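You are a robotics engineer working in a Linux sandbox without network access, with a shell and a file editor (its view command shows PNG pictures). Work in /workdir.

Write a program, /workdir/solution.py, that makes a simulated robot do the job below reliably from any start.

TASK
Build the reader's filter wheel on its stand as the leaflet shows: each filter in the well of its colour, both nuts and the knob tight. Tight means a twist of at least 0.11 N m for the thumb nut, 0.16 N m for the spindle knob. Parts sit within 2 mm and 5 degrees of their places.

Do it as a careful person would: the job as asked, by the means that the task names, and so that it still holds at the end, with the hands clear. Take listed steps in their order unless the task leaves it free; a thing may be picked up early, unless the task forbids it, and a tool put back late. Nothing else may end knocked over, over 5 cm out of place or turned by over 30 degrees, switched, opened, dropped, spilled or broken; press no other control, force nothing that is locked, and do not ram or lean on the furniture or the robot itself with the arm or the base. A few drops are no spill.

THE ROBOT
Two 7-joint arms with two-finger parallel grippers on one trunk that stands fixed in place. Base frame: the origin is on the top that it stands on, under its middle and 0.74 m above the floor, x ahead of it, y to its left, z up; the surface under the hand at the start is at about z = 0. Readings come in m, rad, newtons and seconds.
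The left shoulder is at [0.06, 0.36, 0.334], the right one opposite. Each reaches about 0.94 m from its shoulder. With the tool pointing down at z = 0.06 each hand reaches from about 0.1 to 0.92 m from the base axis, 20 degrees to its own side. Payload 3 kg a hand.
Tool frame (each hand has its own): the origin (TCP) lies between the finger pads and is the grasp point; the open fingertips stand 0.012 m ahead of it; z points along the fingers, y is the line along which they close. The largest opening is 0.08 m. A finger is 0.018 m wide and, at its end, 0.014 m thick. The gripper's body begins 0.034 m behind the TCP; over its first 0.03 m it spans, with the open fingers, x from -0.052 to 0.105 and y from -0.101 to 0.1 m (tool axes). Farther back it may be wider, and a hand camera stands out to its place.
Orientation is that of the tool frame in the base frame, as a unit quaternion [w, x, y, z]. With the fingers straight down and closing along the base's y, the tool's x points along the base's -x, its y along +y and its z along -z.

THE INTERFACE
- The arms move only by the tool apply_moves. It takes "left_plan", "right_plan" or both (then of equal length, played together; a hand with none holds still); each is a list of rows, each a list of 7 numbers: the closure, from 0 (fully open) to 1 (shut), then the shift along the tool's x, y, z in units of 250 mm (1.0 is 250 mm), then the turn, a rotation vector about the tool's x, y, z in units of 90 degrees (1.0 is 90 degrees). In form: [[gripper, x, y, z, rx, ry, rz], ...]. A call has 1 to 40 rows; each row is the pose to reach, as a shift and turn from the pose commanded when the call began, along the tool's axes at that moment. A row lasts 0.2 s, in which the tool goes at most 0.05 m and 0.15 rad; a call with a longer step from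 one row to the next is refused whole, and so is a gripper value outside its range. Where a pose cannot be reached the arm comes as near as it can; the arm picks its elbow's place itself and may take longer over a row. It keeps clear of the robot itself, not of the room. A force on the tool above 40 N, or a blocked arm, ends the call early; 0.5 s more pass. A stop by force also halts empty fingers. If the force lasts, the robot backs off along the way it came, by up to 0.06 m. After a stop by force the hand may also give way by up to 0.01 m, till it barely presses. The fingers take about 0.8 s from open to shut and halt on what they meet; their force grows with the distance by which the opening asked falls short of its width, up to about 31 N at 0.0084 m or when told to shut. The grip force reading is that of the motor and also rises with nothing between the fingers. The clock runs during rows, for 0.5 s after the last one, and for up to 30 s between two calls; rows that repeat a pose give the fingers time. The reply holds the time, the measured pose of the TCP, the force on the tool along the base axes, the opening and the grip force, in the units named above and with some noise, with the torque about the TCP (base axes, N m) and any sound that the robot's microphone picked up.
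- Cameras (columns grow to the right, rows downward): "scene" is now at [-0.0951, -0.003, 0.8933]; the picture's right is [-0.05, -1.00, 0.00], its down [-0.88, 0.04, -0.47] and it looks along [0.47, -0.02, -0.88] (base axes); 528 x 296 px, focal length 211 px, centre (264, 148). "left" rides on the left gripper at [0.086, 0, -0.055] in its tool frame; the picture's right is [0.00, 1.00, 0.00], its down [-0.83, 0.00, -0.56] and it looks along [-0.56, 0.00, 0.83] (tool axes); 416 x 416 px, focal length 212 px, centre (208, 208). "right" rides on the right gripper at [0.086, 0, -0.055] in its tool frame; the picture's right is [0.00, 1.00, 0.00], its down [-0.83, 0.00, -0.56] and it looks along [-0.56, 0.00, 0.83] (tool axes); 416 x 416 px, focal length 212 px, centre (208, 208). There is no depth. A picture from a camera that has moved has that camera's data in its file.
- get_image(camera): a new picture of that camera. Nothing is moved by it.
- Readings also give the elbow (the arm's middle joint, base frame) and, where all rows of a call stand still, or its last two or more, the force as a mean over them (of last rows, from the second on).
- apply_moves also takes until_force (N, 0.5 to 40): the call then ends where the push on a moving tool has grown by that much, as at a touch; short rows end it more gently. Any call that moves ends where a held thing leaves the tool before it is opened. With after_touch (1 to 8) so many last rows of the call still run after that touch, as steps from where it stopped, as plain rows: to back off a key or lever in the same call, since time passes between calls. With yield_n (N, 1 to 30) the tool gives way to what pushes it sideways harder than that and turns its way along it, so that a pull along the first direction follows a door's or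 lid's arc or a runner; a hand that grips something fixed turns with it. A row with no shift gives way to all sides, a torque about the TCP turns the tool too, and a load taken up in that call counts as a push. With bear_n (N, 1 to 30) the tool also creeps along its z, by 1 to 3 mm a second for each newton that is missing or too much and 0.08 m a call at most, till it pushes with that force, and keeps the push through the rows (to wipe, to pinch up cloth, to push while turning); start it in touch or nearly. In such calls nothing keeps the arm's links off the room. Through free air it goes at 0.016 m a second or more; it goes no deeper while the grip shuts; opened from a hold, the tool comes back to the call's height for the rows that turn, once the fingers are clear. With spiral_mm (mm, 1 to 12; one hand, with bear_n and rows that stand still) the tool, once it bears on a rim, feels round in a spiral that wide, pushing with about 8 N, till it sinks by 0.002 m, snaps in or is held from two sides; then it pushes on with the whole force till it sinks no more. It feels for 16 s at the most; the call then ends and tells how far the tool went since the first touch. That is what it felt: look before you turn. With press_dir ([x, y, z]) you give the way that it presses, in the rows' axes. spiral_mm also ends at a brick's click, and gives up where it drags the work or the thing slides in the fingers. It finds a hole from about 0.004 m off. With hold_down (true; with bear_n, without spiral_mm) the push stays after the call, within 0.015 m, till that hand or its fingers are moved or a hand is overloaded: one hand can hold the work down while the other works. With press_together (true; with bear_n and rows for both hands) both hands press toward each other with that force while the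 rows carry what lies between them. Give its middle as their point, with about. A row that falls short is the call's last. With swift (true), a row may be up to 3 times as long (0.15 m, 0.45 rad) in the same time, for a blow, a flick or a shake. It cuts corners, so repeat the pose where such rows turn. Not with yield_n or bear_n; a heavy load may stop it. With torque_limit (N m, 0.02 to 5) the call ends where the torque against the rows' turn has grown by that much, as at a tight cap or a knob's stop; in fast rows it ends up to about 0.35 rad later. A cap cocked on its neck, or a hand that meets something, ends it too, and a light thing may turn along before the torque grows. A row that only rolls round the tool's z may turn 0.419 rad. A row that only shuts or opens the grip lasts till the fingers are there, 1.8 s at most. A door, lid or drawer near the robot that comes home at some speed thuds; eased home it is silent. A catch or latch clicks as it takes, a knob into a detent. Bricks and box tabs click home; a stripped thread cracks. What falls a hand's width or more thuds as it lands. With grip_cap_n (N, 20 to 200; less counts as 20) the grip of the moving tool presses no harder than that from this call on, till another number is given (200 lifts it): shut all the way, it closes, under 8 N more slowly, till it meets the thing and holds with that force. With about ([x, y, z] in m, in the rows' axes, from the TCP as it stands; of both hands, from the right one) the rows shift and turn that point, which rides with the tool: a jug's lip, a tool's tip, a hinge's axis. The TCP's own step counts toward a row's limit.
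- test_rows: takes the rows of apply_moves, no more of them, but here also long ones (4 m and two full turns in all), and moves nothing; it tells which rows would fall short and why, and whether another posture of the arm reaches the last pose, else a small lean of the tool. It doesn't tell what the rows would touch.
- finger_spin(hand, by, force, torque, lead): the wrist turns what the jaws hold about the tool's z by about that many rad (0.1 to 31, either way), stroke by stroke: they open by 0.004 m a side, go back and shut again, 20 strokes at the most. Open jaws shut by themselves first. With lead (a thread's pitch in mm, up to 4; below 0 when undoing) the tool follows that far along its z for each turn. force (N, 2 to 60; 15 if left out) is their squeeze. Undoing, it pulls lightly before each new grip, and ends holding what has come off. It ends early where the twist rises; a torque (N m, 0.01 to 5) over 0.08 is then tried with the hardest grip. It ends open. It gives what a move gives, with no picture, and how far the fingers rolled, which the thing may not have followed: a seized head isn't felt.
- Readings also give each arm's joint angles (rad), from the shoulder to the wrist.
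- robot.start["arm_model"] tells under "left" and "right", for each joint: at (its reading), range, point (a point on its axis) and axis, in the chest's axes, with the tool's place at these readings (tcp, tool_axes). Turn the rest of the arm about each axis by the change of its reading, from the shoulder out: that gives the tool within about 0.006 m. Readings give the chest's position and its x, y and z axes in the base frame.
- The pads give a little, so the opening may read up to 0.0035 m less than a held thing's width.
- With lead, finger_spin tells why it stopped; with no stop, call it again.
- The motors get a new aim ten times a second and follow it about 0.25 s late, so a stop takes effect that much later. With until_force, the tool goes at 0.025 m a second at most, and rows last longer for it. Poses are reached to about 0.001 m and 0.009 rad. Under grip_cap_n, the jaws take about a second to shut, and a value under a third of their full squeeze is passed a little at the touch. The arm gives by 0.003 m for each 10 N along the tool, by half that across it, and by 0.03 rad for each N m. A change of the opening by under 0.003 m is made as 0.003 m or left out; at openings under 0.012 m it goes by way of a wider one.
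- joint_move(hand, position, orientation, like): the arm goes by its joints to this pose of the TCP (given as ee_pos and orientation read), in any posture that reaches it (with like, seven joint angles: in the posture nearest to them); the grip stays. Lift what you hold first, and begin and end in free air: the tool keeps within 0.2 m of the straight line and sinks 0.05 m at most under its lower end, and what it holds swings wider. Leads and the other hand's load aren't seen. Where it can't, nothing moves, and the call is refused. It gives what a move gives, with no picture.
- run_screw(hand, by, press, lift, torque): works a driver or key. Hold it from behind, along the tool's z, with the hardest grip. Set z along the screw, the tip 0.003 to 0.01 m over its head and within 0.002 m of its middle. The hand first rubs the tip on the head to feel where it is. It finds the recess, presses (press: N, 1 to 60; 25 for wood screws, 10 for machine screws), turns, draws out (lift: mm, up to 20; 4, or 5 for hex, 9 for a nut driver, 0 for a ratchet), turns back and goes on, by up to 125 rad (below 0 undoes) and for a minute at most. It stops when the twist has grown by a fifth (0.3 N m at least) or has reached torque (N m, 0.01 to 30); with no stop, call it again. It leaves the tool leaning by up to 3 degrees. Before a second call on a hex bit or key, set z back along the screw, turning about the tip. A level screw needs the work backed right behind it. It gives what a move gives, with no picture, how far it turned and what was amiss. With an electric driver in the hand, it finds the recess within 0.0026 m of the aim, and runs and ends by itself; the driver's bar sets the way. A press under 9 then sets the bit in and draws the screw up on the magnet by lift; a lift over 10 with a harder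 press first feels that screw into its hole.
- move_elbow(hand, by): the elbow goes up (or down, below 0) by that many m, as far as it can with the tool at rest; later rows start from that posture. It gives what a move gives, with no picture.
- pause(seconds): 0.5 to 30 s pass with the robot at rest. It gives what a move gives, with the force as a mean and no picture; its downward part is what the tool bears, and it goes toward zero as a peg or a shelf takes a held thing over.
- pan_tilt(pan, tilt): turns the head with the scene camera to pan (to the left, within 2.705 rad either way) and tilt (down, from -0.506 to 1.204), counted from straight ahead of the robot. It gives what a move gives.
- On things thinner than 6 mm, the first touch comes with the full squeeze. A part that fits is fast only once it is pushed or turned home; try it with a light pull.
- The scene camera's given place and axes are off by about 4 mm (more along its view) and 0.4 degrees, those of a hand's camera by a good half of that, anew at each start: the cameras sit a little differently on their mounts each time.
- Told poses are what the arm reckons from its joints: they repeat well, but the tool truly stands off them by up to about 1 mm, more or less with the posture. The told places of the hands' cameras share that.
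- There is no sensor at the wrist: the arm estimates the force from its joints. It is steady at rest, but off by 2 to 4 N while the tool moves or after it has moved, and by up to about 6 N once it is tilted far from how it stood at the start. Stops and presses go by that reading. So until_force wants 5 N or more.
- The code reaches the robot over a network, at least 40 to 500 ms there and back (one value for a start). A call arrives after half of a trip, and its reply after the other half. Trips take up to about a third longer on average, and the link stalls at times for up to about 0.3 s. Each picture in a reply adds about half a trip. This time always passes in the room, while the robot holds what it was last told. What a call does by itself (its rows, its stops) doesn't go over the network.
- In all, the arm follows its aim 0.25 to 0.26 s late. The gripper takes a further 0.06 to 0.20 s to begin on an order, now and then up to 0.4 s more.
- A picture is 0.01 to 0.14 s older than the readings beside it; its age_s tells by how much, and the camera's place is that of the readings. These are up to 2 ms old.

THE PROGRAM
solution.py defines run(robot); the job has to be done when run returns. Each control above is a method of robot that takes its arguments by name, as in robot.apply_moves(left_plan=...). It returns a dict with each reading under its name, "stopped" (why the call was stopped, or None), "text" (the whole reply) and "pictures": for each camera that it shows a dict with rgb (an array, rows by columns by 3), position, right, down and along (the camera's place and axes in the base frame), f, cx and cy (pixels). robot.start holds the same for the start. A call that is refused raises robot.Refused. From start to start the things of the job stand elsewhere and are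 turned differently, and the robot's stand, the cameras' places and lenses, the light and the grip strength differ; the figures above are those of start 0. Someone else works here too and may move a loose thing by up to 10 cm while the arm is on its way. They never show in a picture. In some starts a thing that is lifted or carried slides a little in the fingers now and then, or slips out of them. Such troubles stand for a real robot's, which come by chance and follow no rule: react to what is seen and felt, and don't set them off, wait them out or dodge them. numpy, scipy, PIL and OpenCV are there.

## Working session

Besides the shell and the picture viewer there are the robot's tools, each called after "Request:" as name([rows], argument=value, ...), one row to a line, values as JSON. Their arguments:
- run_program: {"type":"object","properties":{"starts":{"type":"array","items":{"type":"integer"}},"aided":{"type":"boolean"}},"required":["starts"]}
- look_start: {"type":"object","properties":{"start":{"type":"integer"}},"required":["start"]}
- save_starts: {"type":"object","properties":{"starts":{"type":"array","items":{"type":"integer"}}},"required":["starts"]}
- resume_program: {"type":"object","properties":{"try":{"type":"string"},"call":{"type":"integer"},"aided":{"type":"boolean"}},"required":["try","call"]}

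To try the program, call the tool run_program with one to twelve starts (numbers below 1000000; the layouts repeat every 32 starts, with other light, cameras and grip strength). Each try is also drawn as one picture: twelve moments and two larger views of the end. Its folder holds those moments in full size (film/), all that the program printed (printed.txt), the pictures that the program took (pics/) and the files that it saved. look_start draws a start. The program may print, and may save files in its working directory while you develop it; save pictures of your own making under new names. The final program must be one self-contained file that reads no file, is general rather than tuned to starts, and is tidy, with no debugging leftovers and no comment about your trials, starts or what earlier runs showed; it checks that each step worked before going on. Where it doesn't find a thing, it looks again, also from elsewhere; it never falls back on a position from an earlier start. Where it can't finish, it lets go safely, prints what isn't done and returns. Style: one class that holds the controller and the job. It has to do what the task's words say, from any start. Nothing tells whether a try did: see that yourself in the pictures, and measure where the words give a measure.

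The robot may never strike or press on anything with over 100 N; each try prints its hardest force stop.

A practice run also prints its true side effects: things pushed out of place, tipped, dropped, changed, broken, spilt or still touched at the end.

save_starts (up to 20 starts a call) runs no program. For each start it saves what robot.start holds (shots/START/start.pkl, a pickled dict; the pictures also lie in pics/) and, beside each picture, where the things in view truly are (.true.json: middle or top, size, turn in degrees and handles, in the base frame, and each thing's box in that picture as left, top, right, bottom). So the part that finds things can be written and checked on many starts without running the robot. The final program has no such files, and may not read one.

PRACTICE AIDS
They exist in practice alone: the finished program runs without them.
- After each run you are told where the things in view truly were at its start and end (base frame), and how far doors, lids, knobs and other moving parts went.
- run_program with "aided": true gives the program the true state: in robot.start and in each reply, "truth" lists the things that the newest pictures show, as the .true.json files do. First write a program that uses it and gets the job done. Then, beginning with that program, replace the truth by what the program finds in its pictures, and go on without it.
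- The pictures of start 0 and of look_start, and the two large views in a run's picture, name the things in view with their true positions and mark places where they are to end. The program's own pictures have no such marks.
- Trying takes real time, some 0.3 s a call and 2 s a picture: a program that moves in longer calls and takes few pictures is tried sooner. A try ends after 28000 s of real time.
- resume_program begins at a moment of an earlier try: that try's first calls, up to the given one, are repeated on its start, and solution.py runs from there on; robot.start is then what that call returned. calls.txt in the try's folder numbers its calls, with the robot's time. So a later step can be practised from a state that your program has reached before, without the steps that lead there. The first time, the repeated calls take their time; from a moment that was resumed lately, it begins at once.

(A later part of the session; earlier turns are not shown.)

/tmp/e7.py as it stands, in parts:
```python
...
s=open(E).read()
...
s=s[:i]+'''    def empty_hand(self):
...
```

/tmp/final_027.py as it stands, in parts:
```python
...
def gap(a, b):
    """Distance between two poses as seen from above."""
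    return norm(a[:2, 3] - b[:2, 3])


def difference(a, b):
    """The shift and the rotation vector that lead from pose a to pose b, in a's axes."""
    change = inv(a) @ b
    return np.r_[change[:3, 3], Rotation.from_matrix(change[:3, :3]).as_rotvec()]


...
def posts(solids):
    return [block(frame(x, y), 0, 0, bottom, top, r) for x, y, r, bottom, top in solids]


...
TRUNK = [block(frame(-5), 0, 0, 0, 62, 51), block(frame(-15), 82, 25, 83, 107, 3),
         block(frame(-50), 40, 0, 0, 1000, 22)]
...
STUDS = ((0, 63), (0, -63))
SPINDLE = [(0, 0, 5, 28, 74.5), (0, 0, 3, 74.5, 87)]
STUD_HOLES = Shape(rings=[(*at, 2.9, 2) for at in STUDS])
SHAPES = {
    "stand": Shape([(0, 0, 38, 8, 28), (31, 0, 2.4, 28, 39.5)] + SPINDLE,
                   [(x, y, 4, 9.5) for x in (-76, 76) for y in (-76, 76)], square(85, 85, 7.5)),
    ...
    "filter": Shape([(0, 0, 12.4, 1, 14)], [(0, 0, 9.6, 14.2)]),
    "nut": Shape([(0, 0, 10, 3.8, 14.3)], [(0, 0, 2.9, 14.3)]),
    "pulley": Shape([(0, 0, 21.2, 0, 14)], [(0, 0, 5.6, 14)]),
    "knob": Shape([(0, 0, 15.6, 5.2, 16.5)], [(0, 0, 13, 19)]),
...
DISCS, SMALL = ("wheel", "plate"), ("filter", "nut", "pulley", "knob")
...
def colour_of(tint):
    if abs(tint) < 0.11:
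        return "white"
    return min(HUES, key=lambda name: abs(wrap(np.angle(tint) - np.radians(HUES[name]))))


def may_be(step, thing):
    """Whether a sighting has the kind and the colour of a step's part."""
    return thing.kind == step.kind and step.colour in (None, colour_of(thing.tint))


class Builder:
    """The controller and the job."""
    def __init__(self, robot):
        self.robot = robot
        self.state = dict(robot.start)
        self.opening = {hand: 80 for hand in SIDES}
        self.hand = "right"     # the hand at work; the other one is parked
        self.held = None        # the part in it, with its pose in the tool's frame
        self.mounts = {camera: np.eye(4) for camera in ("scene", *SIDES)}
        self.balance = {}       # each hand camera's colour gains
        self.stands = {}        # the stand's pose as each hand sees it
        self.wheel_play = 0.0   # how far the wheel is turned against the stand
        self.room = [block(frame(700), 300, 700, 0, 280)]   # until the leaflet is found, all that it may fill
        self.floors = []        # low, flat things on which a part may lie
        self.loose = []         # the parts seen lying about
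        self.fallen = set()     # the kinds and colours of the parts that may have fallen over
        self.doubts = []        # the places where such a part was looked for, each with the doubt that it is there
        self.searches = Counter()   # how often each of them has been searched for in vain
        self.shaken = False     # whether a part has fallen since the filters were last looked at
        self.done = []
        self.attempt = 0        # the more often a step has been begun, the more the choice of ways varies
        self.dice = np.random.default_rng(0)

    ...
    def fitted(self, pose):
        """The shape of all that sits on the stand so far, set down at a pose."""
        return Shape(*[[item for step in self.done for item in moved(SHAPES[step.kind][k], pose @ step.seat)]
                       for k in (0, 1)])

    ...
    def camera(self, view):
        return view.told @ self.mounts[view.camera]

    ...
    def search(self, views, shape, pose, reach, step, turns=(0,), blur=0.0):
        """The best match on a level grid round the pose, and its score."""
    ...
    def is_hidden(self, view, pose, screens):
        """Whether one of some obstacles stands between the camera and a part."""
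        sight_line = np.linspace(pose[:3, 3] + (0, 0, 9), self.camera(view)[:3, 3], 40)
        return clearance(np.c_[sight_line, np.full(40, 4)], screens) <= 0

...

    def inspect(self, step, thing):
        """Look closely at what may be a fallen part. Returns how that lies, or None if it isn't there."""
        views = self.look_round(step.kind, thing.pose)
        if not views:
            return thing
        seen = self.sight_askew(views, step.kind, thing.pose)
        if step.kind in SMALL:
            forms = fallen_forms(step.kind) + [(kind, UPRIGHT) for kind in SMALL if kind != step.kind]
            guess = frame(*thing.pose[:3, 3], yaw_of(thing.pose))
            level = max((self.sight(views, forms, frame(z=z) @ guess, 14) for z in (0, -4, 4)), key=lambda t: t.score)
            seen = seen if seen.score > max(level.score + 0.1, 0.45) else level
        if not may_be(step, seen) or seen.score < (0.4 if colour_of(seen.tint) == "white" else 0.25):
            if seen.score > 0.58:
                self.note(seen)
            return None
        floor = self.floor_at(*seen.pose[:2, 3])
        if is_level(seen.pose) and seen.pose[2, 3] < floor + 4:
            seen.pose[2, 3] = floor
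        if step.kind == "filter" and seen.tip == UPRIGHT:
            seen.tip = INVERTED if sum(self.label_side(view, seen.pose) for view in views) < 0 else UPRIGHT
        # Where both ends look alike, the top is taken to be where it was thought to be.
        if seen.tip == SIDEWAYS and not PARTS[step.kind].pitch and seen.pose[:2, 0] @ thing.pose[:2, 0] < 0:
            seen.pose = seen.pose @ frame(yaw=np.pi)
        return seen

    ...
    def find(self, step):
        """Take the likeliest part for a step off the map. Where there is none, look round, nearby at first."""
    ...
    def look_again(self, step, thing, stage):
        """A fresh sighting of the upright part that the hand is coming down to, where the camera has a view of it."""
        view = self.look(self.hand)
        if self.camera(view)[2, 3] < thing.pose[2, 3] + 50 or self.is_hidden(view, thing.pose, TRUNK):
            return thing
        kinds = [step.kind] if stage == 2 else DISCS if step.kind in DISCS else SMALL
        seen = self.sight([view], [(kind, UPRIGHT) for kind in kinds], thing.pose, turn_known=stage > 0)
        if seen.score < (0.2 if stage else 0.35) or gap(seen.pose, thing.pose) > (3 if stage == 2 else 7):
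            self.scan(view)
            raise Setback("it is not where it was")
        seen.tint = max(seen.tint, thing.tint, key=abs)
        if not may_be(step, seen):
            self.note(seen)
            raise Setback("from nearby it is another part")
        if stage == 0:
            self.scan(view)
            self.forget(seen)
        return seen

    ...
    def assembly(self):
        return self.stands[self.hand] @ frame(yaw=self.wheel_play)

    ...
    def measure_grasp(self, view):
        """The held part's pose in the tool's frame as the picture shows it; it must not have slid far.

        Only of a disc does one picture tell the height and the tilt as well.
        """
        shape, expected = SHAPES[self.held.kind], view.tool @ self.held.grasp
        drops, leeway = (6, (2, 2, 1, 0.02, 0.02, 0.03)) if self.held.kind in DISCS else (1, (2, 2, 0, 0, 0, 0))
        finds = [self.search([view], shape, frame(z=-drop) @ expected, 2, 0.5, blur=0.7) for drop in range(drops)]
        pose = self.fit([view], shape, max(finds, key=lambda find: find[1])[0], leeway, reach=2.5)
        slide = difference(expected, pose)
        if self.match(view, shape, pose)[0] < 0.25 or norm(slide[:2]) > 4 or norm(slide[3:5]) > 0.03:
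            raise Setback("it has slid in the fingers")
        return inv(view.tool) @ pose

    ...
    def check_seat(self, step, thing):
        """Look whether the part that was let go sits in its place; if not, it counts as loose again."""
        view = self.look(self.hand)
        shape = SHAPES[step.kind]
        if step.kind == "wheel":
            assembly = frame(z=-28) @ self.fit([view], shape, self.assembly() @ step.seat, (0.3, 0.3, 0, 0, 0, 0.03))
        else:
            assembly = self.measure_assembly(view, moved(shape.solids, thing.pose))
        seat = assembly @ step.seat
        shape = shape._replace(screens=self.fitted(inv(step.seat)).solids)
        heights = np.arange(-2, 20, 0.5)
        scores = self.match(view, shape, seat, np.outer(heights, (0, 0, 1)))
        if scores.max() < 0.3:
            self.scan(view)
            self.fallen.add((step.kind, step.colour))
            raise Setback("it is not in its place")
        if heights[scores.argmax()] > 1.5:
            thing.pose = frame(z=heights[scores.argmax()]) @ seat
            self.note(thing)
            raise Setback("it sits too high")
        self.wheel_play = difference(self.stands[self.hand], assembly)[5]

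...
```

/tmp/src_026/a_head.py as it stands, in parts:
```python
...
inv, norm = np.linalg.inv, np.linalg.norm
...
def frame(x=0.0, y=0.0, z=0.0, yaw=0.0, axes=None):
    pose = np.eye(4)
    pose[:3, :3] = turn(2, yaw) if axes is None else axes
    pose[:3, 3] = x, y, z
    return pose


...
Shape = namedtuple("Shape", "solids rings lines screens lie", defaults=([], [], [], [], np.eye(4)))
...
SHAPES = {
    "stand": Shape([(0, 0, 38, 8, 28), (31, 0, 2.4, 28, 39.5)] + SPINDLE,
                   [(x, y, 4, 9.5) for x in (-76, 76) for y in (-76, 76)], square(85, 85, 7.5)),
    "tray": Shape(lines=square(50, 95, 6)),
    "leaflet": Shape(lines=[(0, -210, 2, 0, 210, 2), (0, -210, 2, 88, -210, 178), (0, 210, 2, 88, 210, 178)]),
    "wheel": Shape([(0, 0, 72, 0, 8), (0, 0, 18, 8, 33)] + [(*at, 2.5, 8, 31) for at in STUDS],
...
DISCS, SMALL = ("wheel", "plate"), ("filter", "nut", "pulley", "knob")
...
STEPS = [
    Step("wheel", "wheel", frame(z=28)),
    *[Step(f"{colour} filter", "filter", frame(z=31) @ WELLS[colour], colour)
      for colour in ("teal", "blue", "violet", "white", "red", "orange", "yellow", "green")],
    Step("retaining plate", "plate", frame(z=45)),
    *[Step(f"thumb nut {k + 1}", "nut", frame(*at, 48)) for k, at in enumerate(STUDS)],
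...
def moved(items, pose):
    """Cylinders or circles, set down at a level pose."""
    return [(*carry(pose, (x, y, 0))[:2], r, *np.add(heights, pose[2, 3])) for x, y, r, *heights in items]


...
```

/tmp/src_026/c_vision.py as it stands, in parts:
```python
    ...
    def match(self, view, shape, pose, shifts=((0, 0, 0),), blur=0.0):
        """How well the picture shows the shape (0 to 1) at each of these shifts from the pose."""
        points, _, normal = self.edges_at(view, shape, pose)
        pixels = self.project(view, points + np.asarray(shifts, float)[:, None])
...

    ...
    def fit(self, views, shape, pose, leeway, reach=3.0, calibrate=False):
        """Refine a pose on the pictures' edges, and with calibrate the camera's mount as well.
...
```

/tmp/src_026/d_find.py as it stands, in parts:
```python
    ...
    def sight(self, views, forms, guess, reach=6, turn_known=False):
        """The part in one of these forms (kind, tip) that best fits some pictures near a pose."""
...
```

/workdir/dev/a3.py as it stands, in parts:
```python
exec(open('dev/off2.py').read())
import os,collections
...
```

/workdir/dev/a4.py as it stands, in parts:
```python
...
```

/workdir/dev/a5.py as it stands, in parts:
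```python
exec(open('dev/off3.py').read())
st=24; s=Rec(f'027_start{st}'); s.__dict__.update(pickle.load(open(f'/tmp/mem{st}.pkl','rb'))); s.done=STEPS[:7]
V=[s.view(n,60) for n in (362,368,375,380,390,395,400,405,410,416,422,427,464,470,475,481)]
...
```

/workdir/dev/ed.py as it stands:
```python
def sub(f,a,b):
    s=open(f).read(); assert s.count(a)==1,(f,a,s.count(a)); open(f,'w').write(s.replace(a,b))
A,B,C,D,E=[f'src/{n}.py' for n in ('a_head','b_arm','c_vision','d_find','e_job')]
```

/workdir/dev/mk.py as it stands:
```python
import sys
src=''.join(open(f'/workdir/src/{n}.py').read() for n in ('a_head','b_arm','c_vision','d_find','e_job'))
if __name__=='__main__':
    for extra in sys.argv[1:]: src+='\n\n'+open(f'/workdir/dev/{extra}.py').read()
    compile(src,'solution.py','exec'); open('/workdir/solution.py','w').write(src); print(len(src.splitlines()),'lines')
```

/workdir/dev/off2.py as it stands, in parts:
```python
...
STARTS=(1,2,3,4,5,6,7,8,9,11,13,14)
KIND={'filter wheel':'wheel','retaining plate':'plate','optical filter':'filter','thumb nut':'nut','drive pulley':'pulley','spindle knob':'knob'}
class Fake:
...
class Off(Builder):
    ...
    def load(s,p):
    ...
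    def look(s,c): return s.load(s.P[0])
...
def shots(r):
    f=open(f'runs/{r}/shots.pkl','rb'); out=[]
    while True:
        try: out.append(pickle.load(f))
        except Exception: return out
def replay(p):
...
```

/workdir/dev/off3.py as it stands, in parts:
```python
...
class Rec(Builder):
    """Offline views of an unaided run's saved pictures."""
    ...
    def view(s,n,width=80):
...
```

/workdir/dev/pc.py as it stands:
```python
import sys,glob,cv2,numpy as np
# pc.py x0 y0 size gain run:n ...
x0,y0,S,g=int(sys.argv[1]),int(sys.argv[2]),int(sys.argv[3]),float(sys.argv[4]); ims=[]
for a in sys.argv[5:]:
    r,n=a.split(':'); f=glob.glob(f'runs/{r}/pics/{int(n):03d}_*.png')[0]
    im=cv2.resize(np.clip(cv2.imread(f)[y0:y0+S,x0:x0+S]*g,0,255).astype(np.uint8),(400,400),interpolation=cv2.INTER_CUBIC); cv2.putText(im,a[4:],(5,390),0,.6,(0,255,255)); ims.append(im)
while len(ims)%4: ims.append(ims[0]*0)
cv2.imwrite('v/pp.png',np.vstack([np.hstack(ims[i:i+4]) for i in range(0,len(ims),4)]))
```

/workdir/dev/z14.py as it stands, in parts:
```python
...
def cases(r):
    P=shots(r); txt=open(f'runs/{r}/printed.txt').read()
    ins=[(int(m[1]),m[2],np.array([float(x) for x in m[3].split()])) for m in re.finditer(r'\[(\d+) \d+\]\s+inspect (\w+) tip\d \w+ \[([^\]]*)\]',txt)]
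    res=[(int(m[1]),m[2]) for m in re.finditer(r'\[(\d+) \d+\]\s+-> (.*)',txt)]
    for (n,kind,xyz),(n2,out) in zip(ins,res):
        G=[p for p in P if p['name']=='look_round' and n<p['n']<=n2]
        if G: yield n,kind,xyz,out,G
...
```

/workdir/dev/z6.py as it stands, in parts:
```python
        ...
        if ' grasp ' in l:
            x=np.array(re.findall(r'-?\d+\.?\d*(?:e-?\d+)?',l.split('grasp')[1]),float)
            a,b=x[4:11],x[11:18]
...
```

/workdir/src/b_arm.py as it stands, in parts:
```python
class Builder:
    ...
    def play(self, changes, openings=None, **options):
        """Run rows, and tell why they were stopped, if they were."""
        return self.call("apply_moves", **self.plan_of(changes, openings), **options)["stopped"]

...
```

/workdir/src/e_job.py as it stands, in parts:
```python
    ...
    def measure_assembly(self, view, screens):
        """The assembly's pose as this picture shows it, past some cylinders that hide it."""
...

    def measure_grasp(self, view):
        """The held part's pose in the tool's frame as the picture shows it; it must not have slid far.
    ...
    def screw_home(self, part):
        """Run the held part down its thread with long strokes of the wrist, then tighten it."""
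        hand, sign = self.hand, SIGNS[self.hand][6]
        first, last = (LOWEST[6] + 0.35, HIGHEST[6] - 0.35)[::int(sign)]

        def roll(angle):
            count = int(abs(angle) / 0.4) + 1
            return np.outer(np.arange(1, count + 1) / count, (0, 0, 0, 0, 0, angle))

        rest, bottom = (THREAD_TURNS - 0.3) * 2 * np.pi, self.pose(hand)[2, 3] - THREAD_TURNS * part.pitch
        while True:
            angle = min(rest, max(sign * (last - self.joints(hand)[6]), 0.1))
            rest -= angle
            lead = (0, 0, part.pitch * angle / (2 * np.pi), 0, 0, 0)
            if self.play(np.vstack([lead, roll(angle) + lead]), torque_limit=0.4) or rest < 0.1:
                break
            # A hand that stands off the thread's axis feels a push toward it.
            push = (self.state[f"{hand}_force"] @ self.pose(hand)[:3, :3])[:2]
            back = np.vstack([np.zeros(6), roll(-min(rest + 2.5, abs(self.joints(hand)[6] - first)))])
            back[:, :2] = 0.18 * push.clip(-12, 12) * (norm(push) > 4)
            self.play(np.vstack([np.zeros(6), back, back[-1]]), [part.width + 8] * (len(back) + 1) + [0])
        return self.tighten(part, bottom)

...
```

View /workdir/v/pp.png

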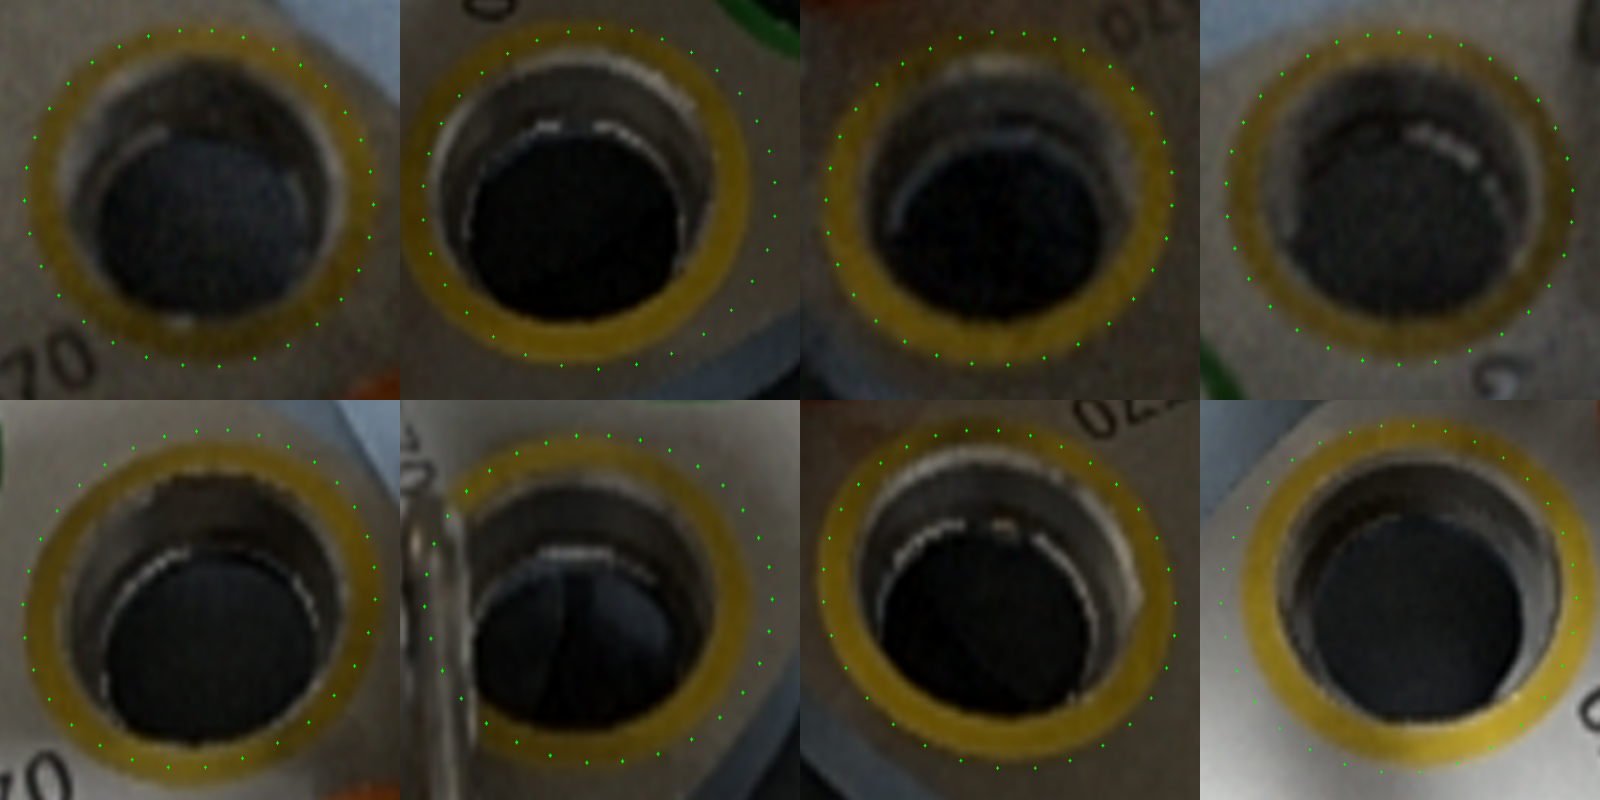

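```bash
cd /workdir; cp -r src /tmp/src_027; cat > dev/a6.py <<'E'
exec(open('dev/off2.py').read())
import os,re
rows=[]
for r in sorted(os.listdir('runs')):
    if not ('019'<=r[:3]<='026') or not os.path.exists(f'runs/{r}/shots.pkl'): continue
    log=open(f'runs/{r}/printed.txt').read().split('\n')
    for p in shots(r):
        if p['name']!='mount': continue
        try: s,v=replay(p)
        except Exception as e: continue
        k=[i for i,l in enumerate(log) if l.startswith(f"[{p['n']} ") and 'grasp' in l]
        if not k: continue
        L=[]
        for l in log[k[0]:k[0]+14]:
            if 'seat' in l or '==' in l or 'torque_limit' in l: break
            L.append(l)
        ins=[l for l in L if 'insert' in l]; mv=[l for l in L if 'apply_moves' in l]
        if not ins or not mv: continue
        num=lambda t:np.array([float(x) for x in re.findall(r'-?\d+\.?\d*',t)[:3]])
        plan=num(ins[0].split('insert')[1]); end=num(mv[-1].split('}')[1]); first=num(mv[0].split('}')[1]); F=num(mv[-1].split(' F ')[1])
        S=SHAPES[s.held.kind]; e=v.tool@s.held.grasp; Rt=v.tool[:3,:3]
        try: g=s.measure_grasp(v)
        except Setback: continue
        old=Rt.T@((v.tool@g)[:3,3]-e[:3,3])
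        shifts=np.mgrid[-2:2.1:.5,-2:2.1:.5,-5:1].reshape(3,-1).T; sc=s.match(v,S,e,shifts,.7)
        rows.append(dict(r=r,n=p['n'],kind=s.held.kind,old=old,spiral=len(mv)>1,corr=Rt.T@(end-plan),F=F,sc=sc,loc=shifts@Rt,first=first[2]-plan[2]))
pickle.dump(rows,open('/tmp/rows.pkl','wb'))
for x in rows:
    pen=x['sc']-.02*(x['loc'][:,:2]**2).sum(1)-.04*(x['loc'][:,2]>.5); b=x['loc'][pen.argmax()]
    if x['spiral'] or b[2]>.5: print(x['r'],x['n'],x['kind'],'old',x['old'][:2],'new',b.round(1),'spiral',x['spiral'],round(x['first'],1),'corr',x['corr'],'Fz',x['F'][2])
print(len(rows))
E
python3 dev/a6.py
```

```text
019_start1 157 filter old [-1.18  1.24] new [-0.7  1.4 -0. ] spiral True 3.3 corr [-1.55  0.79  0.39] Fz 0.7
019_start1 210 filter old [2.07 1.21] new [-0.6  0.8  2. ] spiral False 0.6 corr [-0.08 -0.12 -0.61] Fz 4.8
019_start1 228 filter old [1.17 1.47] new [ 0.6  0.4 -0. ] spiral True 2.6 corr [2.24 0.72 1.18] Fz 11.8
019_start1 268 plate old [0.47 0.88] new [0.2 0.7 3. ] spiral True 1.8 corr [-0.19  0.06  1.7 ] Fz 7.3
019_start2 166 filter old [1.63 1.17] new [0.1 0.7 1. ] spiral True 3.2 corr [0.87 2.76 0.97] Fz -0.4
019_start2 338 nut old [-0.36 -1.17] new [ 0.3 -1.1  2. ] spiral False -0.8 corr [ 0.3  -0.14  0.79] Fz -0.3
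019_start37 206 filter old [1.64 1.41] new [0.4 1.1 1. ] spiral False 0.6 corr [ 0.23 -0.09 -0.6 ] Fz -1.8
019_start37 243 filter old [ 3.13 -0.57] new [ 0.3 -0.6  2. ] spiral True 3.8 corr [-1.22  3.66 -0.55] Fz 2.4
019_start37 330 nut old [1.48 0.65] new [-0.5  0.5  1. ] spiral False 0.5 corr [ 0.11  0.26 -0.51] Fz 2.8
023_start2 180 filter old [1.39 1.19] new [0.1 1.1 1. ] spiral False 0.3 corr [ 0.4  -0.04 -0.3 ] Fz 3.6
023_start38 53 wheel old [ 0.45 -0.14] new [0.4 0.3 3. ] spiral True 13.2 corr [192.64  97.83  23.98] Fz 4.1
024_start0 649 nut old [2.71 0.76] new [-0.4  0.3  2. ] spiral False 0.6 corr [-0.32 -0.33 -0.61] Fz 3.4
024_start12 399 filter old [ 2.67 -0.2 ] new [ 0.5 -0.1  1. ] spiral True 4.2 corr [ 2.53 -2.33 -0.49] Fz 1.4
024_start9 52 wheel old [ 0.04 -0.26] new [0. 0. 0.] spiral True 14.9 corr [-1.   -0.12 -0.42] Fz -1.7
025_start12 477 nut old [-1.14  0.1 ] new [-1.1 -0.1  0. ] spiral True 5.9 corr [-1.93 -0.09  1.4 ] Fz -3.3
025_start15 175 wheel old [-0.07 -0.5 ] new [-0.4 -0.3  5. ] spiral False 0.6 corr [-0.14 -0.41 -0.57] Fz -0.6
025_start15 434 plate old [-0.33  0.08] new [0. 0. 0.] spiral True 1.8 corr [ 0.49 -0.41 -1.03] Fz 4.1
025_start15 495 nut old [ 1.91 -0.09] new [-1.1  0.1  2. ] spiral False 0.9 corr [ 0.19  0.11 -0.91] Fz 7.7
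026_start16 162 filter old [0.55 0.81] new [0. 0. 0.] spiral True 3.5 corr [ 1.45 -0.49 -0.48] Fz 4.5
026_start16 183 filter old [-1.22  0.53] new [-0.5  0.2  0. ] spiral True 6.5 corr [ 1.42 -0.32 -0.61] Fz 2.7
026_start16 300 nut old [1.03 0.84] new [-0.2  0.4  1. ] spiral True 1.6 corr [ 1.59  0.46 -1.2 ] Fz 6.3
026_start17 53 wheel old [1.34 0.27] new [1.1 0.4 0. ] spiral True 45.0 corr [-0.33 -1.01  0.87] Fz -2.4
026_start17 92 filter old [0.5  0.78] new [0. 0. 0.] spiral True 3.8 corr [-0.77  0.65 -0.2 ] Fz 1.7
026_start17 234 filter old [-2.63  0.45] new [-1.6  0.8  0. ] spiral True 2.7 corr [-0.55  0.01  0.7 ] Fz -1.6
026_start18 179 filter old [0.05 0.11] new [0. 0. 0.] spiral True 4.0 corr [ 1.41 -2.23 -0.29] Fz 2.1
026_start18 199 filter old [1.84 0.27] new [ 1.4  0.2 -0. ] spiral True 5.2 corr [ 1.92 -0.44 -0.83] Fz 3.8
026_start19 130 filter old [1.23 0.21] new [ 1.1  0.3 -0. ] spiral True 1.6 corr [ 2.07 -0.8  -0.21] Fz 2.5
026_start32 180 filter old [-2.81  0.26] new [-2.1  0.7  0. ] spiral True 2.9 corr [-2.25  0.5   1.04] Fz 2.6
026_start41 387 pulley old [ 0.98 -0.36] new [ 0.5 -0.   0. ] spiral True 11.6 corr [ 0.32 -0.61  0.01] Fz 0.7
026_start42 158 filter old [-0.64  1.21] new [-0.4  1.1 -0. ] spiral True 2.6 corr [-2.14  1.54  0.3 ] Fz -0.2
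026_start42 178 filter old [0.92 0.46] new [ 0.5 -0.1 -0. ] spiral True 3.5 corr [ 0.26 -0.41 -0.51] Fz 3.2
026_start42 357 pulley old [ 1.3  -0.26] new [0. 0. 1.] spiral False 0.4 corr [ 0.07  0.11 -0.4 ] Fz 3.3
026_start47 242 filter old [0.95 0.14] new [ 0.6 -0.4 -0. ] spiral True 5.0 corr [ 2.18  0.12 -1.12] Fz 5.6
026_start47 262 filter old [ 0.55 -0.09] new [-0.1 -0.5 -0. ] spiral True 2.3 corr [-0.51 -0.63  0.4 ] Fz -0.6
026_start47 282 filter old [ 1.67 -0.56] new [-0. -0.  1.] spiral False 1.2 corr [ 0.22  0.17 -1.2 ] Fz 6.7
276
```

```bash
cd /workdir; cat > dev/a7.py <<'E'
exec(open('dev/off2.py').read())
import os,re
rows=[]
for r in sorted(os.listdir('runs')):
    if not ('019'<=r[:3]<='026') or not os.path.exists(f'runs/{r}/shots.pkl'): continue
    P=shots(r); W=[t for p in P for t in p['truth'] or [] if t['name']=='filter wheel' and abs(t['centre'][2]-.045)<.0015]
    if not W: continue
    axis=np.median([t['centre'][:2] for t in W],0)*1000
    for p in P:
        if p['name']!='mount': continue
        try: s,v=replay(p)
        except Exception as e: continue
        if s.held.kind not in('filter',): continue
        step=[x for x in STEPS if x.name==p['tag']][0]
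        T=[t for t in p['truth'] if KIND.get(t['name'])==s.held.kind and norm(np.array(t['centre'])*1000-v.tool[:3,3])<20]; w=[t for t in p['truth'] if t['name']=='filter wheel']
        if not T or not w: continue
        true=np.array(T[0]['centre'])*1000-(0,0,7); tseat=frame(*axis,0,np.radians(w[0]['yaw']-90))@step.seat
        S=SHAPES['filter']; e=v.tool@s.held.grasp; Rt=v.tool[:3,:3]
        try: g=s.measure_grasp(v)
        except Setback: continue
        m=v.tool@g; seat=s.measure_assembly(v,moved(S.solids,m))@step.seat
        shifts=np.mgrid[-2:2.1:.5,-2:2.1:.5,-5:1].reshape(3,-1).T; sc=s.match(v,S,e,shifts,.7); loc=shifts@Rt
        b=shifts[(sc-.02*(loc[:,:2]**2).sum(1)-.04*(loc[:,2]>.5)).argmax()]; m2=s.fit([v],S,frame(*b)@e,(2,2,0,0,0,0),reach=2.5)
        m3=s.fit([v],S,frame(*b)@e,(1,1,1,0,0,0),reach=2.5)
        tr=true-tseat[:3,3]
        rows.append([*(Rt.T@((x[:3,3]-seat[:3,3])-tr) for x in (e,m,m2,m3)),Rt.T@(true-e[:3,3]),Rt.T@(seat[:3,3]-tseat[:3,3]),[T[0]['tilt'],s.match(v,S,m)[0],int(r[:3])]])
R=np.array(rows); np.save('/tmp/R.npy',R); print(len(R))
for k,n in enumerate(['err prior','err old','err new','err free','true-prior','seat err']): print(n,'mean',R[:,k].mean(0),'sd',R[:,k].std(0),'>1.3:',(norm(R[:,k,:2],axis=1)>1.3).mean().round(2))
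for ax in (0,1):
    d=R[:,1,ax]-R[:,0,ax]; print('slope',np.polyfit(d,-R[:,0,ax],1),[ (a,np.std(R[:,0,ax]+a*d).round(2)) for a in (0,.25,.5,.75,1)])
d=R[:,1,0]-R[:,0,0]; print('z on xshift',np.polyfit(d,R[:,4,2],1))
print(np.c_[d,R[:,0],R[:,2],R[:,6]][abs(d)>1.4])
E
python3 dev/a7.py
```

```text
161
err prior mean [-0.05 -0.11 -0.08] sd [0.73 0.69 0.52] >1.3: 0.15
err old mean [-0.01  0.05 -0.08] sd [0.75 0.43 0.52] >1.3: 0.08
err new mean [-0.06  0.03 -0.03] sd [0.74 0.43 0.51] >1.3: 0.07
err free mean [-0.09  0.02  0.  ] sd [0.65 0.43 0.45] >1.3: 0.04
true-prior mean [ 0.18 -0.02  0.08] sd [0.81 0.48 0.52] >1.3: 0.13
seat err mean [-0.13  0.13  0.  ] sd [0.59 0.66 0.01] >1.3: 0.12
slope [0.48 0.03] [(0, np.float64(0.73)), (0.25, np.float64(0.64)), (0.5, np.float64(0.61)), (0.75, np.float64(0.65)), (1, np.float64(0.75))]
slope [ 0.83 -0.02] [(0, np.float64(0.69)), (0.25, np.float64(0.56)), (0.5, np.float64(0.47)), (0.75, np.float64(0.42)), (1, np.float64(0.43))]
z on xshift [0.33 0.07]
[[ 2.07 -1.21 -1.52 -0.4  -1.96 -0.36  1.61  0.    0.59 19.  ]
 [-1.7   0.18 -0.38  1.1  -1.5  -0.37  1.09  0.    0.63 19.  ]
 [ 1.63 -0.67 -1.37 -0.89 -0.49 -0.38  0.1   1.    0.62 19.  ]
 [ 1.64 -1.13 -1.55 -0.51 -0.87 -0.34  0.49  0.    0.76 19.  ]
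 [ 3.13 -1.58  0.49 -1.33 -1.06 -0.37  0.68  1.    0.68 19.  ]
 [-1.73  0.12 -0.09  0.9  -1.6  -0.    0.91  0.    0.69 24.  ]
 [ 2.67 -2.07 -0.07 -0.8  -0.79 -0.3   0.2   0.    0.52 24.  ]
 [ 1.4  -0.34 -0.1  -1.    1.06 -0.38 -1.    1.    0.5  24.  ]
 [-1.43  0.7  -0.    0.1  -0.69  0.36  0.08  1.    0.49 25.  ]
 [-2.63  0.92 -0.05  0.79 -1.24  0.72  0.79  0.    0.61 26.  ]
 [ 1.84  0.17  0.1  -1.8   2.01  0.37 -1.82  0.    0.69 26.  ]
 [-2.81  1.08 -0.36  0.89 -1.73 -0.1   0.91  0.    0.61 26.  ]
 [-1.4   0.73 -0.43  0.7  -0.59  0.03  0.7   1.    0.63 26.  ]
 [ 1.67 -0.24  0.38 -1.7   0.49 -0.07 -0.7   0.    0.6  26.  ]]
```

```bash
cd /workdir; cat > dev/a8.py <<'E'
exec(open('dev/off3.py').read())
import os,re,itertools
C=[]
for r in sorted(os.listdir('runs')):
    if not ('019'<=r[:3]<='026') or not os.path.exists(f'runs/{r}/shots.pkl'): continue
    P=shots(r); W=[t for p in P for t in p['truth'] or [] if t['name']=='filter wheel' and abs(t['centre'][2]-.045)<.0015]
    if not W: continue
    axis=np.median([t['centre'][:2] for t in W],0)*1000
    for p in P:
        if p['name']!='mount': continue
        try: s,v=replay(p)
        except Exception as e: continue
        if s.held.kind not in SMALL: continue
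        step=[x for x in STEPS if x.name==p['tag']][0]; kind=s.held.kind
        T=[t for t in p['truth'] if KIND.get(t['name'])==kind and norm(np.array(t['centre'])*1000-v.tool[:3,3])<20]; w=[t for t in p['truth'] if t['name']=='filter wheel']
        if not T or not w or T[0]['tilt']>5: continue
        true=np.array(T[0]['centre'])*1000-(0,0,9.5 if kind=='knob' else 7); tseat=frame(*axis,0,np.radians(w[0]['yaw']-90))@step.seat
        S=SHAPES[kind]; e=v.tool@s.held.grasp
        seat=s.measure_assembly(v,moved(S.solids,e))@step.seat
        v.rgb=None; C.append((s,v,kind,e,true-tseat[:3,3]+seat[:3,3]))
X=[]
for st,pairs in ((22,[(185,192)]),(25,[(80,89)]),(27,[(202,208)]),(29,[(266,274)])):
    s=Rec(f'027_start{st}'); s.__dict__.update(pickle.load(open(f'/tmp/mem{st}.pkl','rb')))
    for a,b in pairs:
        va=s.view(a,39); t=s.sight([va],[('filter',0)],frame(*va.tool[:2,3])); grasp=inv(va.tool)@t.pose; grasp[1,3]=0; vb=s.view(b,24); X.append((s,vb,'filter',vb.tool@grasp,None))
shifts=np.mgrid[-2:2.1:.5,-2:2.1:.5,-6:1.1:.5].reshape(3,-1).T
SC=[s.match(v,SHAPES[k],e,shifts,.7) for s,v,k,e,_ in C+X]
def ev(name,f):
    E=np.array([c[1].tool[:3,:3].T@(f(c,sc)[:3,3]-c[4]) for c,sc in zip(C,SC)]); K=np.array([c[2] for c in C])
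    print(name,*[f"{k} {E[K==k].std(0)} m{E[K==k,0].mean():.2f} big {(norm(E[K==k,:2],axis=1)>1.3).mean():.2f} |" for k in SMALL],*[(c[1].tool[:3,:3].T@(f(c,sc)[:3,3]-c[3][:3,3]))[::2].round(1) for c,sc in zip(X,SC[len(C):])],flush=True)
ev('prior',lambda c,sc:c[3])
ev('old',lambda c,sc:c[0].fit([c[1]],SHAPES[c[2]],frame(*shifts[(sc-9*(shifts[:,2]!=0)).argmax()])@c[3],(2,2,0,0,0,0),reach=2.5))
for a,b,lee in ((.02,.02,(1,1,1)),(.02,.02,(.3,.3,.3)),(.02,.02,(2,2,0)),(.04,.03,(.3,.3,.3)),(.04,.03,(.15,.15,.15)),(.02,.015,(.15,.15,.15)),(.01,.01,(.3,.3,.3))):
    ev(f'{a} {b} {lee}',lambda c,sc:c[0].fit([c[1]],SHAPES[c[2]],frame(*shifts[(sc-a*(shifts[:,:2]**2).sum(1)-b*abs(shifts[:,2])).argmax()])@c[3],(*lee,0,0,0),reach=2.5))
E
time python3 dev/a8.py
```

```text
prior filter [0.73 0.69 0.52] m-0.05 big 0.15 | nut [0.91 0.74 0.52] m-0.33 big 0.19 | pulley [0.35 0.49 0.47] m-0.94 big 0.29 | knob [0.71 0.63 0.56] m-0.35 big 0.24 | [0. 0.] [0. 0.] [0. 0.] [0. 0.]
old filter [0.75 0.43 0.52] m-0.01 big 0.08 | nut [1.   0.56 0.52] m-0.07 big 0.24 | pulley [0.78 0.45 0.47] m-0.62 big 0.18 | knob [0.54 0.46 0.55] m-0.26 big 0.06 | [ 1.4 -0. ] [3.3 0. ] [3.2 0. ] [ 1.4 -0. ]
0.02 0.02 (1, 1, 1) filter [0.62 0.43 0.42] m-0.03 big 0.03 | nut [0.93 0.51 0.44] m-0.79 big 0.30 | pulley [0.56 0.41 0.45] m-0.57 big 0.12 | knob [0.41 0.44 0.38] m-0.05 big 0.00 | [0.6 0.7] [0.6 2.9] [0.6 3.4] [0.2 0.9]
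0.02 0.02 (0.3, 0.3, 0.3) filter [0.63 0.45 0.43] m-0.09 big 0.05 | nut [0.96 0.46 0.44] m-0.52 big 0.24 | pulley [0.55 0.39 0.42] m-0.77 big 0.18 | knob [0.5  0.43 0.48] m-0.05 big 0.00 | [0.5 0.7] [0.5 2.9] [0.1 3.7] [0.2 0.7]
0.02 0.02 (2, 2, 0) filter [0.64 0.42 0.45] m0.04 big 0.04 | nut [0.97 0.54 0.43] m-0.39 big 0.22 | pulley [0.58 0.42 0.43] m-0.81 big 0.24 | knob [0.47 0.44 0.49] m0.14 big 0.00 | [0.8 0.5] [0.4 3. ] [0.5 3.5] [0.6 0.5]
0.04 0.03 (0.3, 0.3, 0.3) filter [0.63 0.45 0.43] m-0.07 big 0.06 | nut [0.91 0.48 0.42] m-0.41 big 0.24 | pulley [0.49 0.38 0.42] m-0.75 big 0.18 | knob [0.45 0.45 0.5 ] m-0.19 big 0.00 | [0.5 0.7] [0.1 3.1] [0.1 3.7] [0.3 0.7]
0.04 0.03 (0.15, 0.15, 0.15) filter [0.63 0.49 0.44] m-0.09 big 0.07 | nut [0.91 0.47 0.42] m-0.41 big 0.24 | pulley [0.48 0.39 0.42] m-0.77 big 0.18 | knob [0.48 0.51 0.51] m-0.23 big 0.00 | [0.5 0.6] [0.1 3.1] [0.  3.6] [0.3 0.6]
0.02 0.015 (0.15, 0.15, 0.15) filter [0.65 0.49 0.46] m-0.11 big 0.07 | nut [0.88 0.44 0.38] m-0.51 big 0.24 | pulley [0.51 0.37 0.4 ] m-0.82 big 0.18 | knob [0.53 0.45 0.5 ] m-0.05 big 0.00 | [0.5 0.6] [0.  3.4] [0.  3.6] [-0.3  1.1]
0.01 0.01 (0.3, 0.3, 0.3) filter [0.63 0.46 0.46] m-0.13 big 0.06 | nut [0.95 0.46 0.45] m-0.68 big 0.27 | pulley [0.59 0.45 0.42] m-0.80 big 0.24 | knob [0.5  0.44 0.54] m0.05 big 0.00 | [0.5 0.7] [-0.1  3.3] [0.1 3.7] [-0.3  1.1]
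real	0m53.899s
user	0m49.639s
sys	0m3.986s
```

```bash
cd /workdir; sed -n '1,/^SC=/p' dev/a8.py > dev/a9.py; cat >> dev/a9.py <<'E'
def ev(kind,S,a=.02,b=.02,lee=(1,1,1)):
    E=[];M=[]
    for c in C:
        if c[2]!=kind: continue
        sc=c[0].match(c[1],S,c[3],shifts,.7); p=c[0].fit([c[1]],S,frame(*shifts[(sc-a*(shifts[:,:2]**2).sum(1)-b*abs(shifts[:,2])).argmax()])@c[3],(*lee,0,0,0),reach=2.5)
        E.append(c[1].tool[:3,:3].T@(p[:3,3]-c[4])); M.append(c[0].match(c[1],S,p)[0])
    E=np.array(E); print(kind,S.solids,S.rings,len(E),'mean',E.mean(0),'sd',E.std(0),'big',(norm(E[:,:2],axis=1)>1.3).mean().round(2),'match',np.mean(M).round(2),np.min(M).round(2),flush=True); return E
for r in (9.6,9.8,10): 
    for bot in (3.8,4.5): E=ev('nut',Shape([(0,0,r,bot,14.3)],[(0,0,2.9,14.3)]))
ev('nut',Shape([(0,0,9.8,3.8,14)],[(0,0,2.9,14)]))
print(ev('nut',SHAPES['nut']).T)
for r in (21,21.2,21.4): ev('pulley',Shape([(0,0,r,0,14)],[(0,0,5.6,14)]))
ev('filter',SHAPES['filter']); ev('knob',SHAPES['knob'])
E
python3 dev/a9.py
```

```text
nut [(0, 0, 9.6, 3.8, 14.3)] [(0, 0, 2.9, 14.3)] 37 mean [-0.25 -0.15  0.14] sd [0.88 0.47 0.42] big 0.16 match 0.75 0.58
nut [(0, 0, 9.6, 4.5, 14.3)] [(0, 0, 2.9, 14.3)] 37 mean [ 0.16 -0.14 -0.07] sd [0.9  0.48 0.4 ] big 0.22 match 0.71 0.56
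nut [(0, 0, 9.8, 3.8, 14.3)] [(0, 0, 2.9, 14.3)] 37 mean [-0.52 -0.13  0.34] sd [0.9  0.51 0.43] big 0.22 match 0.74 0.56
nut [(0, 0, 9.8, 4.5, 14.3)] [(0, 0, 2.9, 14.3)] 37 mean [-0.28 -0.12  0.23] sd [0.89 0.5  0.41] big 0.19 match 0.71 0.6
nut [(0, 0, 10, 3.8, 14.3)] [(0, 0, 2.9, 14.3)] 37 mean [-0.79 -0.15  0.54] sd [0.93 0.51 0.44] big 0.3 match 0.72 0.55
nut [(0, 0, 10, 4.5, 14.3)] [(0, 0, 2.9, 14.3)] 37 mean [-0.46 -0.14  0.35] sd [0.9  0.5  0.42] big 0.19 match 0.71 0.6
nut [(0, 0, 9.8, 3.8, 14)] [(0, 0, 2.9, 14)] 37 mean [-0.59 -0.13  0.1 ] sd [0.93 0.5  0.43] big 0.3 match 0.73 0.59
nut [(0, 0, 10, 3.8, 14.3)] [(0, 0, 2.9, 14.3)] 37 mean [-0.79 -0.15  0.54] sd [0.93 0.51 0.44] big 0.3 match 0.72 0.55
[[-2.18 -0.85 -0.17 -2.23  0.06 -1.19 -0.3  -1.12 -1.34 -0.48  0.33  0.41 -0.91 -2.87 -0.38 -0.32 -2.92 -0.91 -1.77 -0.81 -0.52 -0.94  0.71  0.03 -2.52 -1.33 -0.23
   0.7  -1.22 -1.06  0.06 -0.22 -0.19 -1.7  -0.8   0.1   0.03]
 [-0.43  0.15  0.36 -0.16 -0.06 -0.31  0.56 -0.64  0.16 -0.43  0.06 -1.29  0.71 -0.29 -0.69 -0.24 -0.2   0.7  -0.12  0.31 -1.54 -0.57  0.65 -0.95 -0.38 -0.08 -0.53
   0.58 -0.08 -0.26 -0.37 -0.15 -0.41 -0.41  0.38  0.32  0.29]
 [ 0.72 -0.3  -0.2   0.82  1.02  0.55  0.32  1.    0.5   0.36  0.23  1.12  0.29  1.48  0.62  0.54  1.29  0.46  1.23  0.51  0.1   0.33 -0.42 -0.02  1.1   0.77  0.39
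   0.22  0.59  0.52  0.83  0.03  0.45  0.55  1.18  0.26  0.44]]
pulley [(0, 0, 21, 0, 14)] [(0, 0, 5.6, 14)] 17 mean [-0.21  0.1  -0.31] sd [0.57 0.39 0.48] big 0.12 match 0.73 0.6
pulley [(0, 0, 21.2, 0, 14)] [(0, 0, 5.6, 14)] 17 mean [-0.57  0.06 -0.05] sd [0.56 0.41 0.45] big 0.12 match 0.73 0.61
pulley [(0, 0, 21.4, 0, 14)] [(0, 0, 5.6, 14)] 17 mean [-0.94  0.07  0.22] sd [0.56 0.48 0.5 ] big 0.29 match 0.72 0.61
filter [(0, 0, 12.4, 1, 14)] [(0, 0, 9.6, 14.2)] 161 mean [-0.03  0.01 -0.04] sd [0.62 0.43 0.42] big 0.03 match 0.62 0.37
knob [(0, 0, 15.6, 5.2, 16.5)] [(0, 0, 13, 19)] 17 mean [-0.05  0.19 -0.24] sd [0.41 0.44 0.38] big 0.0 match 0.65 0.56
```

```bash
cd /workdir; cat > dev/e1.py <<'X'
exec(open('dev/ed.py').read())
sub(A,'''"nut": Shape([(0, 0, 10, 3.8, 14.3)]''','''"nut": Shape([(0, 0, 9.6, 3.8, 14.3)]''')
sub(A,'''Shape([(0, 0, 21.2, 0, 14)]''','''Shape([(0, 0, 21.1, 0, 14)]''')
sub(A,'''STUD_HOLES = Shape(rings=[(*at, 2.9, 2) for at in STUDS])
''','''STUD_HOLES = Shape(rings=[(*at, 2.9, 2) for at in STUDS])
WELL_FLOOR = Shape(rings=[(0, 0, 10, -0.7)])
''')
sub(E,'''        """The held part's pose in the tool's frame as the picture shows it; it must not have slid far.

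        Only of a disc does one picture tell the height and the tilt as well.
        """
        shape, expected = SHAPES[self.held.kind], view.tool @ self.held.grasp
        drops, leeway = (6, (2, 2, 1, 0.02, 0.02, 0.03)) if self.held.kind in DISCS else (1, (2, 2, 0, 0, 0, 0))
        finds = [self.search([view], shape, frame(z=-drop) @ expected, 2, 0.5, blur=0.7) for drop in range(drops)]
        pose = self.fit([view], shape, max(finds, key=lambda find: find[1])[0], leeway, reach=2.5)
''','''        """The held part's pose in the tool's frame as the picture shows it; it must not have slid far.

        A part that has moved much is likelier to have slid down than aside. Only a disc shows its tilt.
        """
        shape, expected = SHAPES[self.held.kind], view.tool @ self.held.grasp
        shifts = np.mgrid[-2:2.1:0.5, -2:2.1:0.5, -6:1.1:0.5].reshape(3, -1).T
        odds = self.match(view, shape, expected, shifts, 0.7) - 0.02 * (abs(shifts) ** (2, 2, 1)).sum(1)
        leeway = (2, 2, 1, 0.02, 0.02, 0.03) if self.held.kind in DISCS else (1, 1, 1, 0, 0, 0)
        pose = self.fit([view], shape, frame(*shifts[odds.argmax()]) @ expected, leeway, reach=2.5)
''')
sub(E,'''        if heights[scores.argmax()] > 1.5:
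''','''        # A filter has play in its well, and from above that looks like height.
        if heights[scores.argmax()] > (3 if step.kind == "filter" else 1.5):
''')
sub(E,'''        view = self.look(self.hand)
        if self.camera(view)[2, 3] < thing.pose[2, 3] + 50 or self.is_hidden(view, thing.pose, TRUNK):
            return thing
''','''        view = self.look(self.hand)
        screens = TRUNK + (posts(self.fitted(self.assembly()).solids) if thing.pose[2, 3] < 20 else [])
        if self.camera(view)[2, 3] < thing.pose[2, 3] + 50 or self.is_hidden(view, thing.pose, screens):
            return thing
''')
sub(E,'''        seen.tint = max(seen.tint, thing.tint, key=abs)
''','''        # The colour is judged from high up, where nothing stands before it. In the hand's shadow it may fade to white.
        if stage or colour_of(seen.tint) == "white":
            seen.tint = thing.tint
''')
sub(D,'''    def inspect(self, step, thing):
''','''    def is_empty_well(self, views, pose):
        """Whether a pose lies on a well of which the pictures show the floor."""
        wells = [self.assembly() @ step.seat for step in STEPS if step.kind == "filter"]
        return any(np.mean([self.match(view, WELL_FLOOR, well) for view in views]) > 0.38
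                   for well in wells if gap(pose, well) < 8)

    def inspect(self, step, thing):
''')
sub(D,'''        if not may_be(step, seen) or seen.score <''','''        if step.kind == "filter" and self.is_empty_well(views, seen.pose):
            return None
        if not may_be(step, seen) or seen.score <''')
sub(D,'''            else:
                self.doubts = []
''','''            else:
                # The part may be on the map as something else: let the next sightings overrule all that is there.
                for thing in self.loose:
                    thing.trust, thing.tint = -1, 0j
                self.doubts = []
''')
X
python3 dev/e1.py; cat > dev/a10.py <<'E'
exec(open('dev/off2.py').read())
import os,re
old=open('/tmp/final_027.py').read(); G={}; exec(old,G)
for r in sorted(os.listdir('runs')):
    if not ('019'<=r[:3]<='026') or not os.path.exists(f'runs/{r}/shots.pkl'): continue
    for p in shots(r):
        if p['name']!='mount' or p['tag'] not in ('wheel','retaining plate'): continue
        try: s,v=replay(p)
        except Exception as e: continue
        out=[]
        for f in (G['Builder'].measure_grasp,Builder.measure_grasp):
            try: out.append(difference(s.held.grasp,f(s,v))*[1,1,1,57,57,57])
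            except Exception as e: out.append(np.full(6,99.))
        if abs(out[0]-out[1]).max()>.15: print(r,p['n'],p['tag'],*out)
E
python3 dev/a10.py; python3 dev/a4.py | cut -c1-120 | tail -3
```

```text
023_start38 53 wheel [ 0.35 -0.32 -3.04  0.11 -0.26  0.22] [ 0.35 -0.37 -3.09 -0.12 -0.37  0.18]
(729, 735, 741, 746) [298.06 -66.31  77.05] None ring [0.4  0.51 0.47 0.51]
27 orange filter [ 309.21 -103.19   30.99]
(308, 314, 321, 326) [308.91 -94.61  77.24] None ring [0.89 0.71 0.92 0.79]
```

```bash
cd /workdir; cat runs/027_start27/printed.txt; python3 dev/pc.py 108 130 200 1.8 027_start27:237 027_start27:242 027_start27:248 027_start27:253 027_start27:272 027_start27:278 027_start27:283 027_start27:338 027_start27:344 027_start27:372 027_start27:377 027_start27:407 027_start27:412 027_start27:444 027_start27:449 027_start27:468; sed -n '230,420p' runs/027_start27/calls.txt | awk '{printf "%s:%s ",$1,substr($4,1,1)}'
```

```text
blue filter: it has to be taken again with an upright hand; trying again.
orange filter: it does not go in; trying again.
orange filter: it slipped out of the fingers; trying again.
orange filter: it has to be taken again with an upright hand; trying again.
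orange filter: it has to be taken again with an upright hand; trying again.
orange filter: it slipped out of the fingers; trying again.
orange filter: from nearby it is another part; trying again.
orange filter: it slipped out of the fingers; trying again.
orange filter: it has to be taken again with an upright hand; trying again.
orange filter: it has to be taken again with an upright hand; trying again.
spindle knob: it has to be taken again with an upright hand; trying again.
The filter wheel is built.
230:t 231:a 232:g 233:a 234:j 235:j 236:t 237:a 238:g 239:a 240:j 241:t 242:a 243:g 244:a 245:j 246:j 247:t 248:a 249:g 250:a 251:j 252:j 253:t 254:a 255:a 256:a 257:a 258:j 259:j 260:g 261:j 262:j 263:t 264:a 265:g 266:a 267:j 268:j 269:t 270:a 271:g 272:a 273:j 274:j 275:t 276:a 277:g 278:a 279:j 280:t 281:a 282:g 283:a 284:j 285:t 286:g 287:a 288:g 289:a 290:j 291:t 292:a 293:g 294:a 295:j 296:j 297:t 298:a 299:g 300:a 301:j 302:t 303:a 304:g 305:a 306:j 307:j 308:j 309:t 310:a 311:g 312:a 313:j 314:t 315:a 316:a 317:a 318:a 319:j 320:j 321:g 322:j 323:t 324:a 325:g 326:a 327:j 328:t 329:a 330:g 331:a 332:j 333:t 334:a 335:g 336:a 337:j 338:t 339:a 340:g 341:a 342:j 343:t 344:a 345:a 346:a 347:a 348:j 349:j 350:t 351:a 352:a 353:a 354:a 355:j 356:t 357:a 358:g 359:a 360:j 361:t 362:a 363:g 364:a 365:j 366:t 367:a 368:g 369:a 370:j 371:t 372:a 373:g 374:a 375:j 376:j 377:t 378:a 379:a 380:a 381:a 382:j 383:j 384:t 385:a 386:a 387:a 388:a 389:j 390:j 391:t 392:a 393:g 394:a 395:j 396:t 397:a 398:g 399:a 400:j 401:t 402:a 403:g 404:a 405:j 406:t 407:a 408:g 409:a 410:j 411:t 412:g 413:a 414:g 415:a 416:g 417:a 418:a 419:j 420:t 
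```

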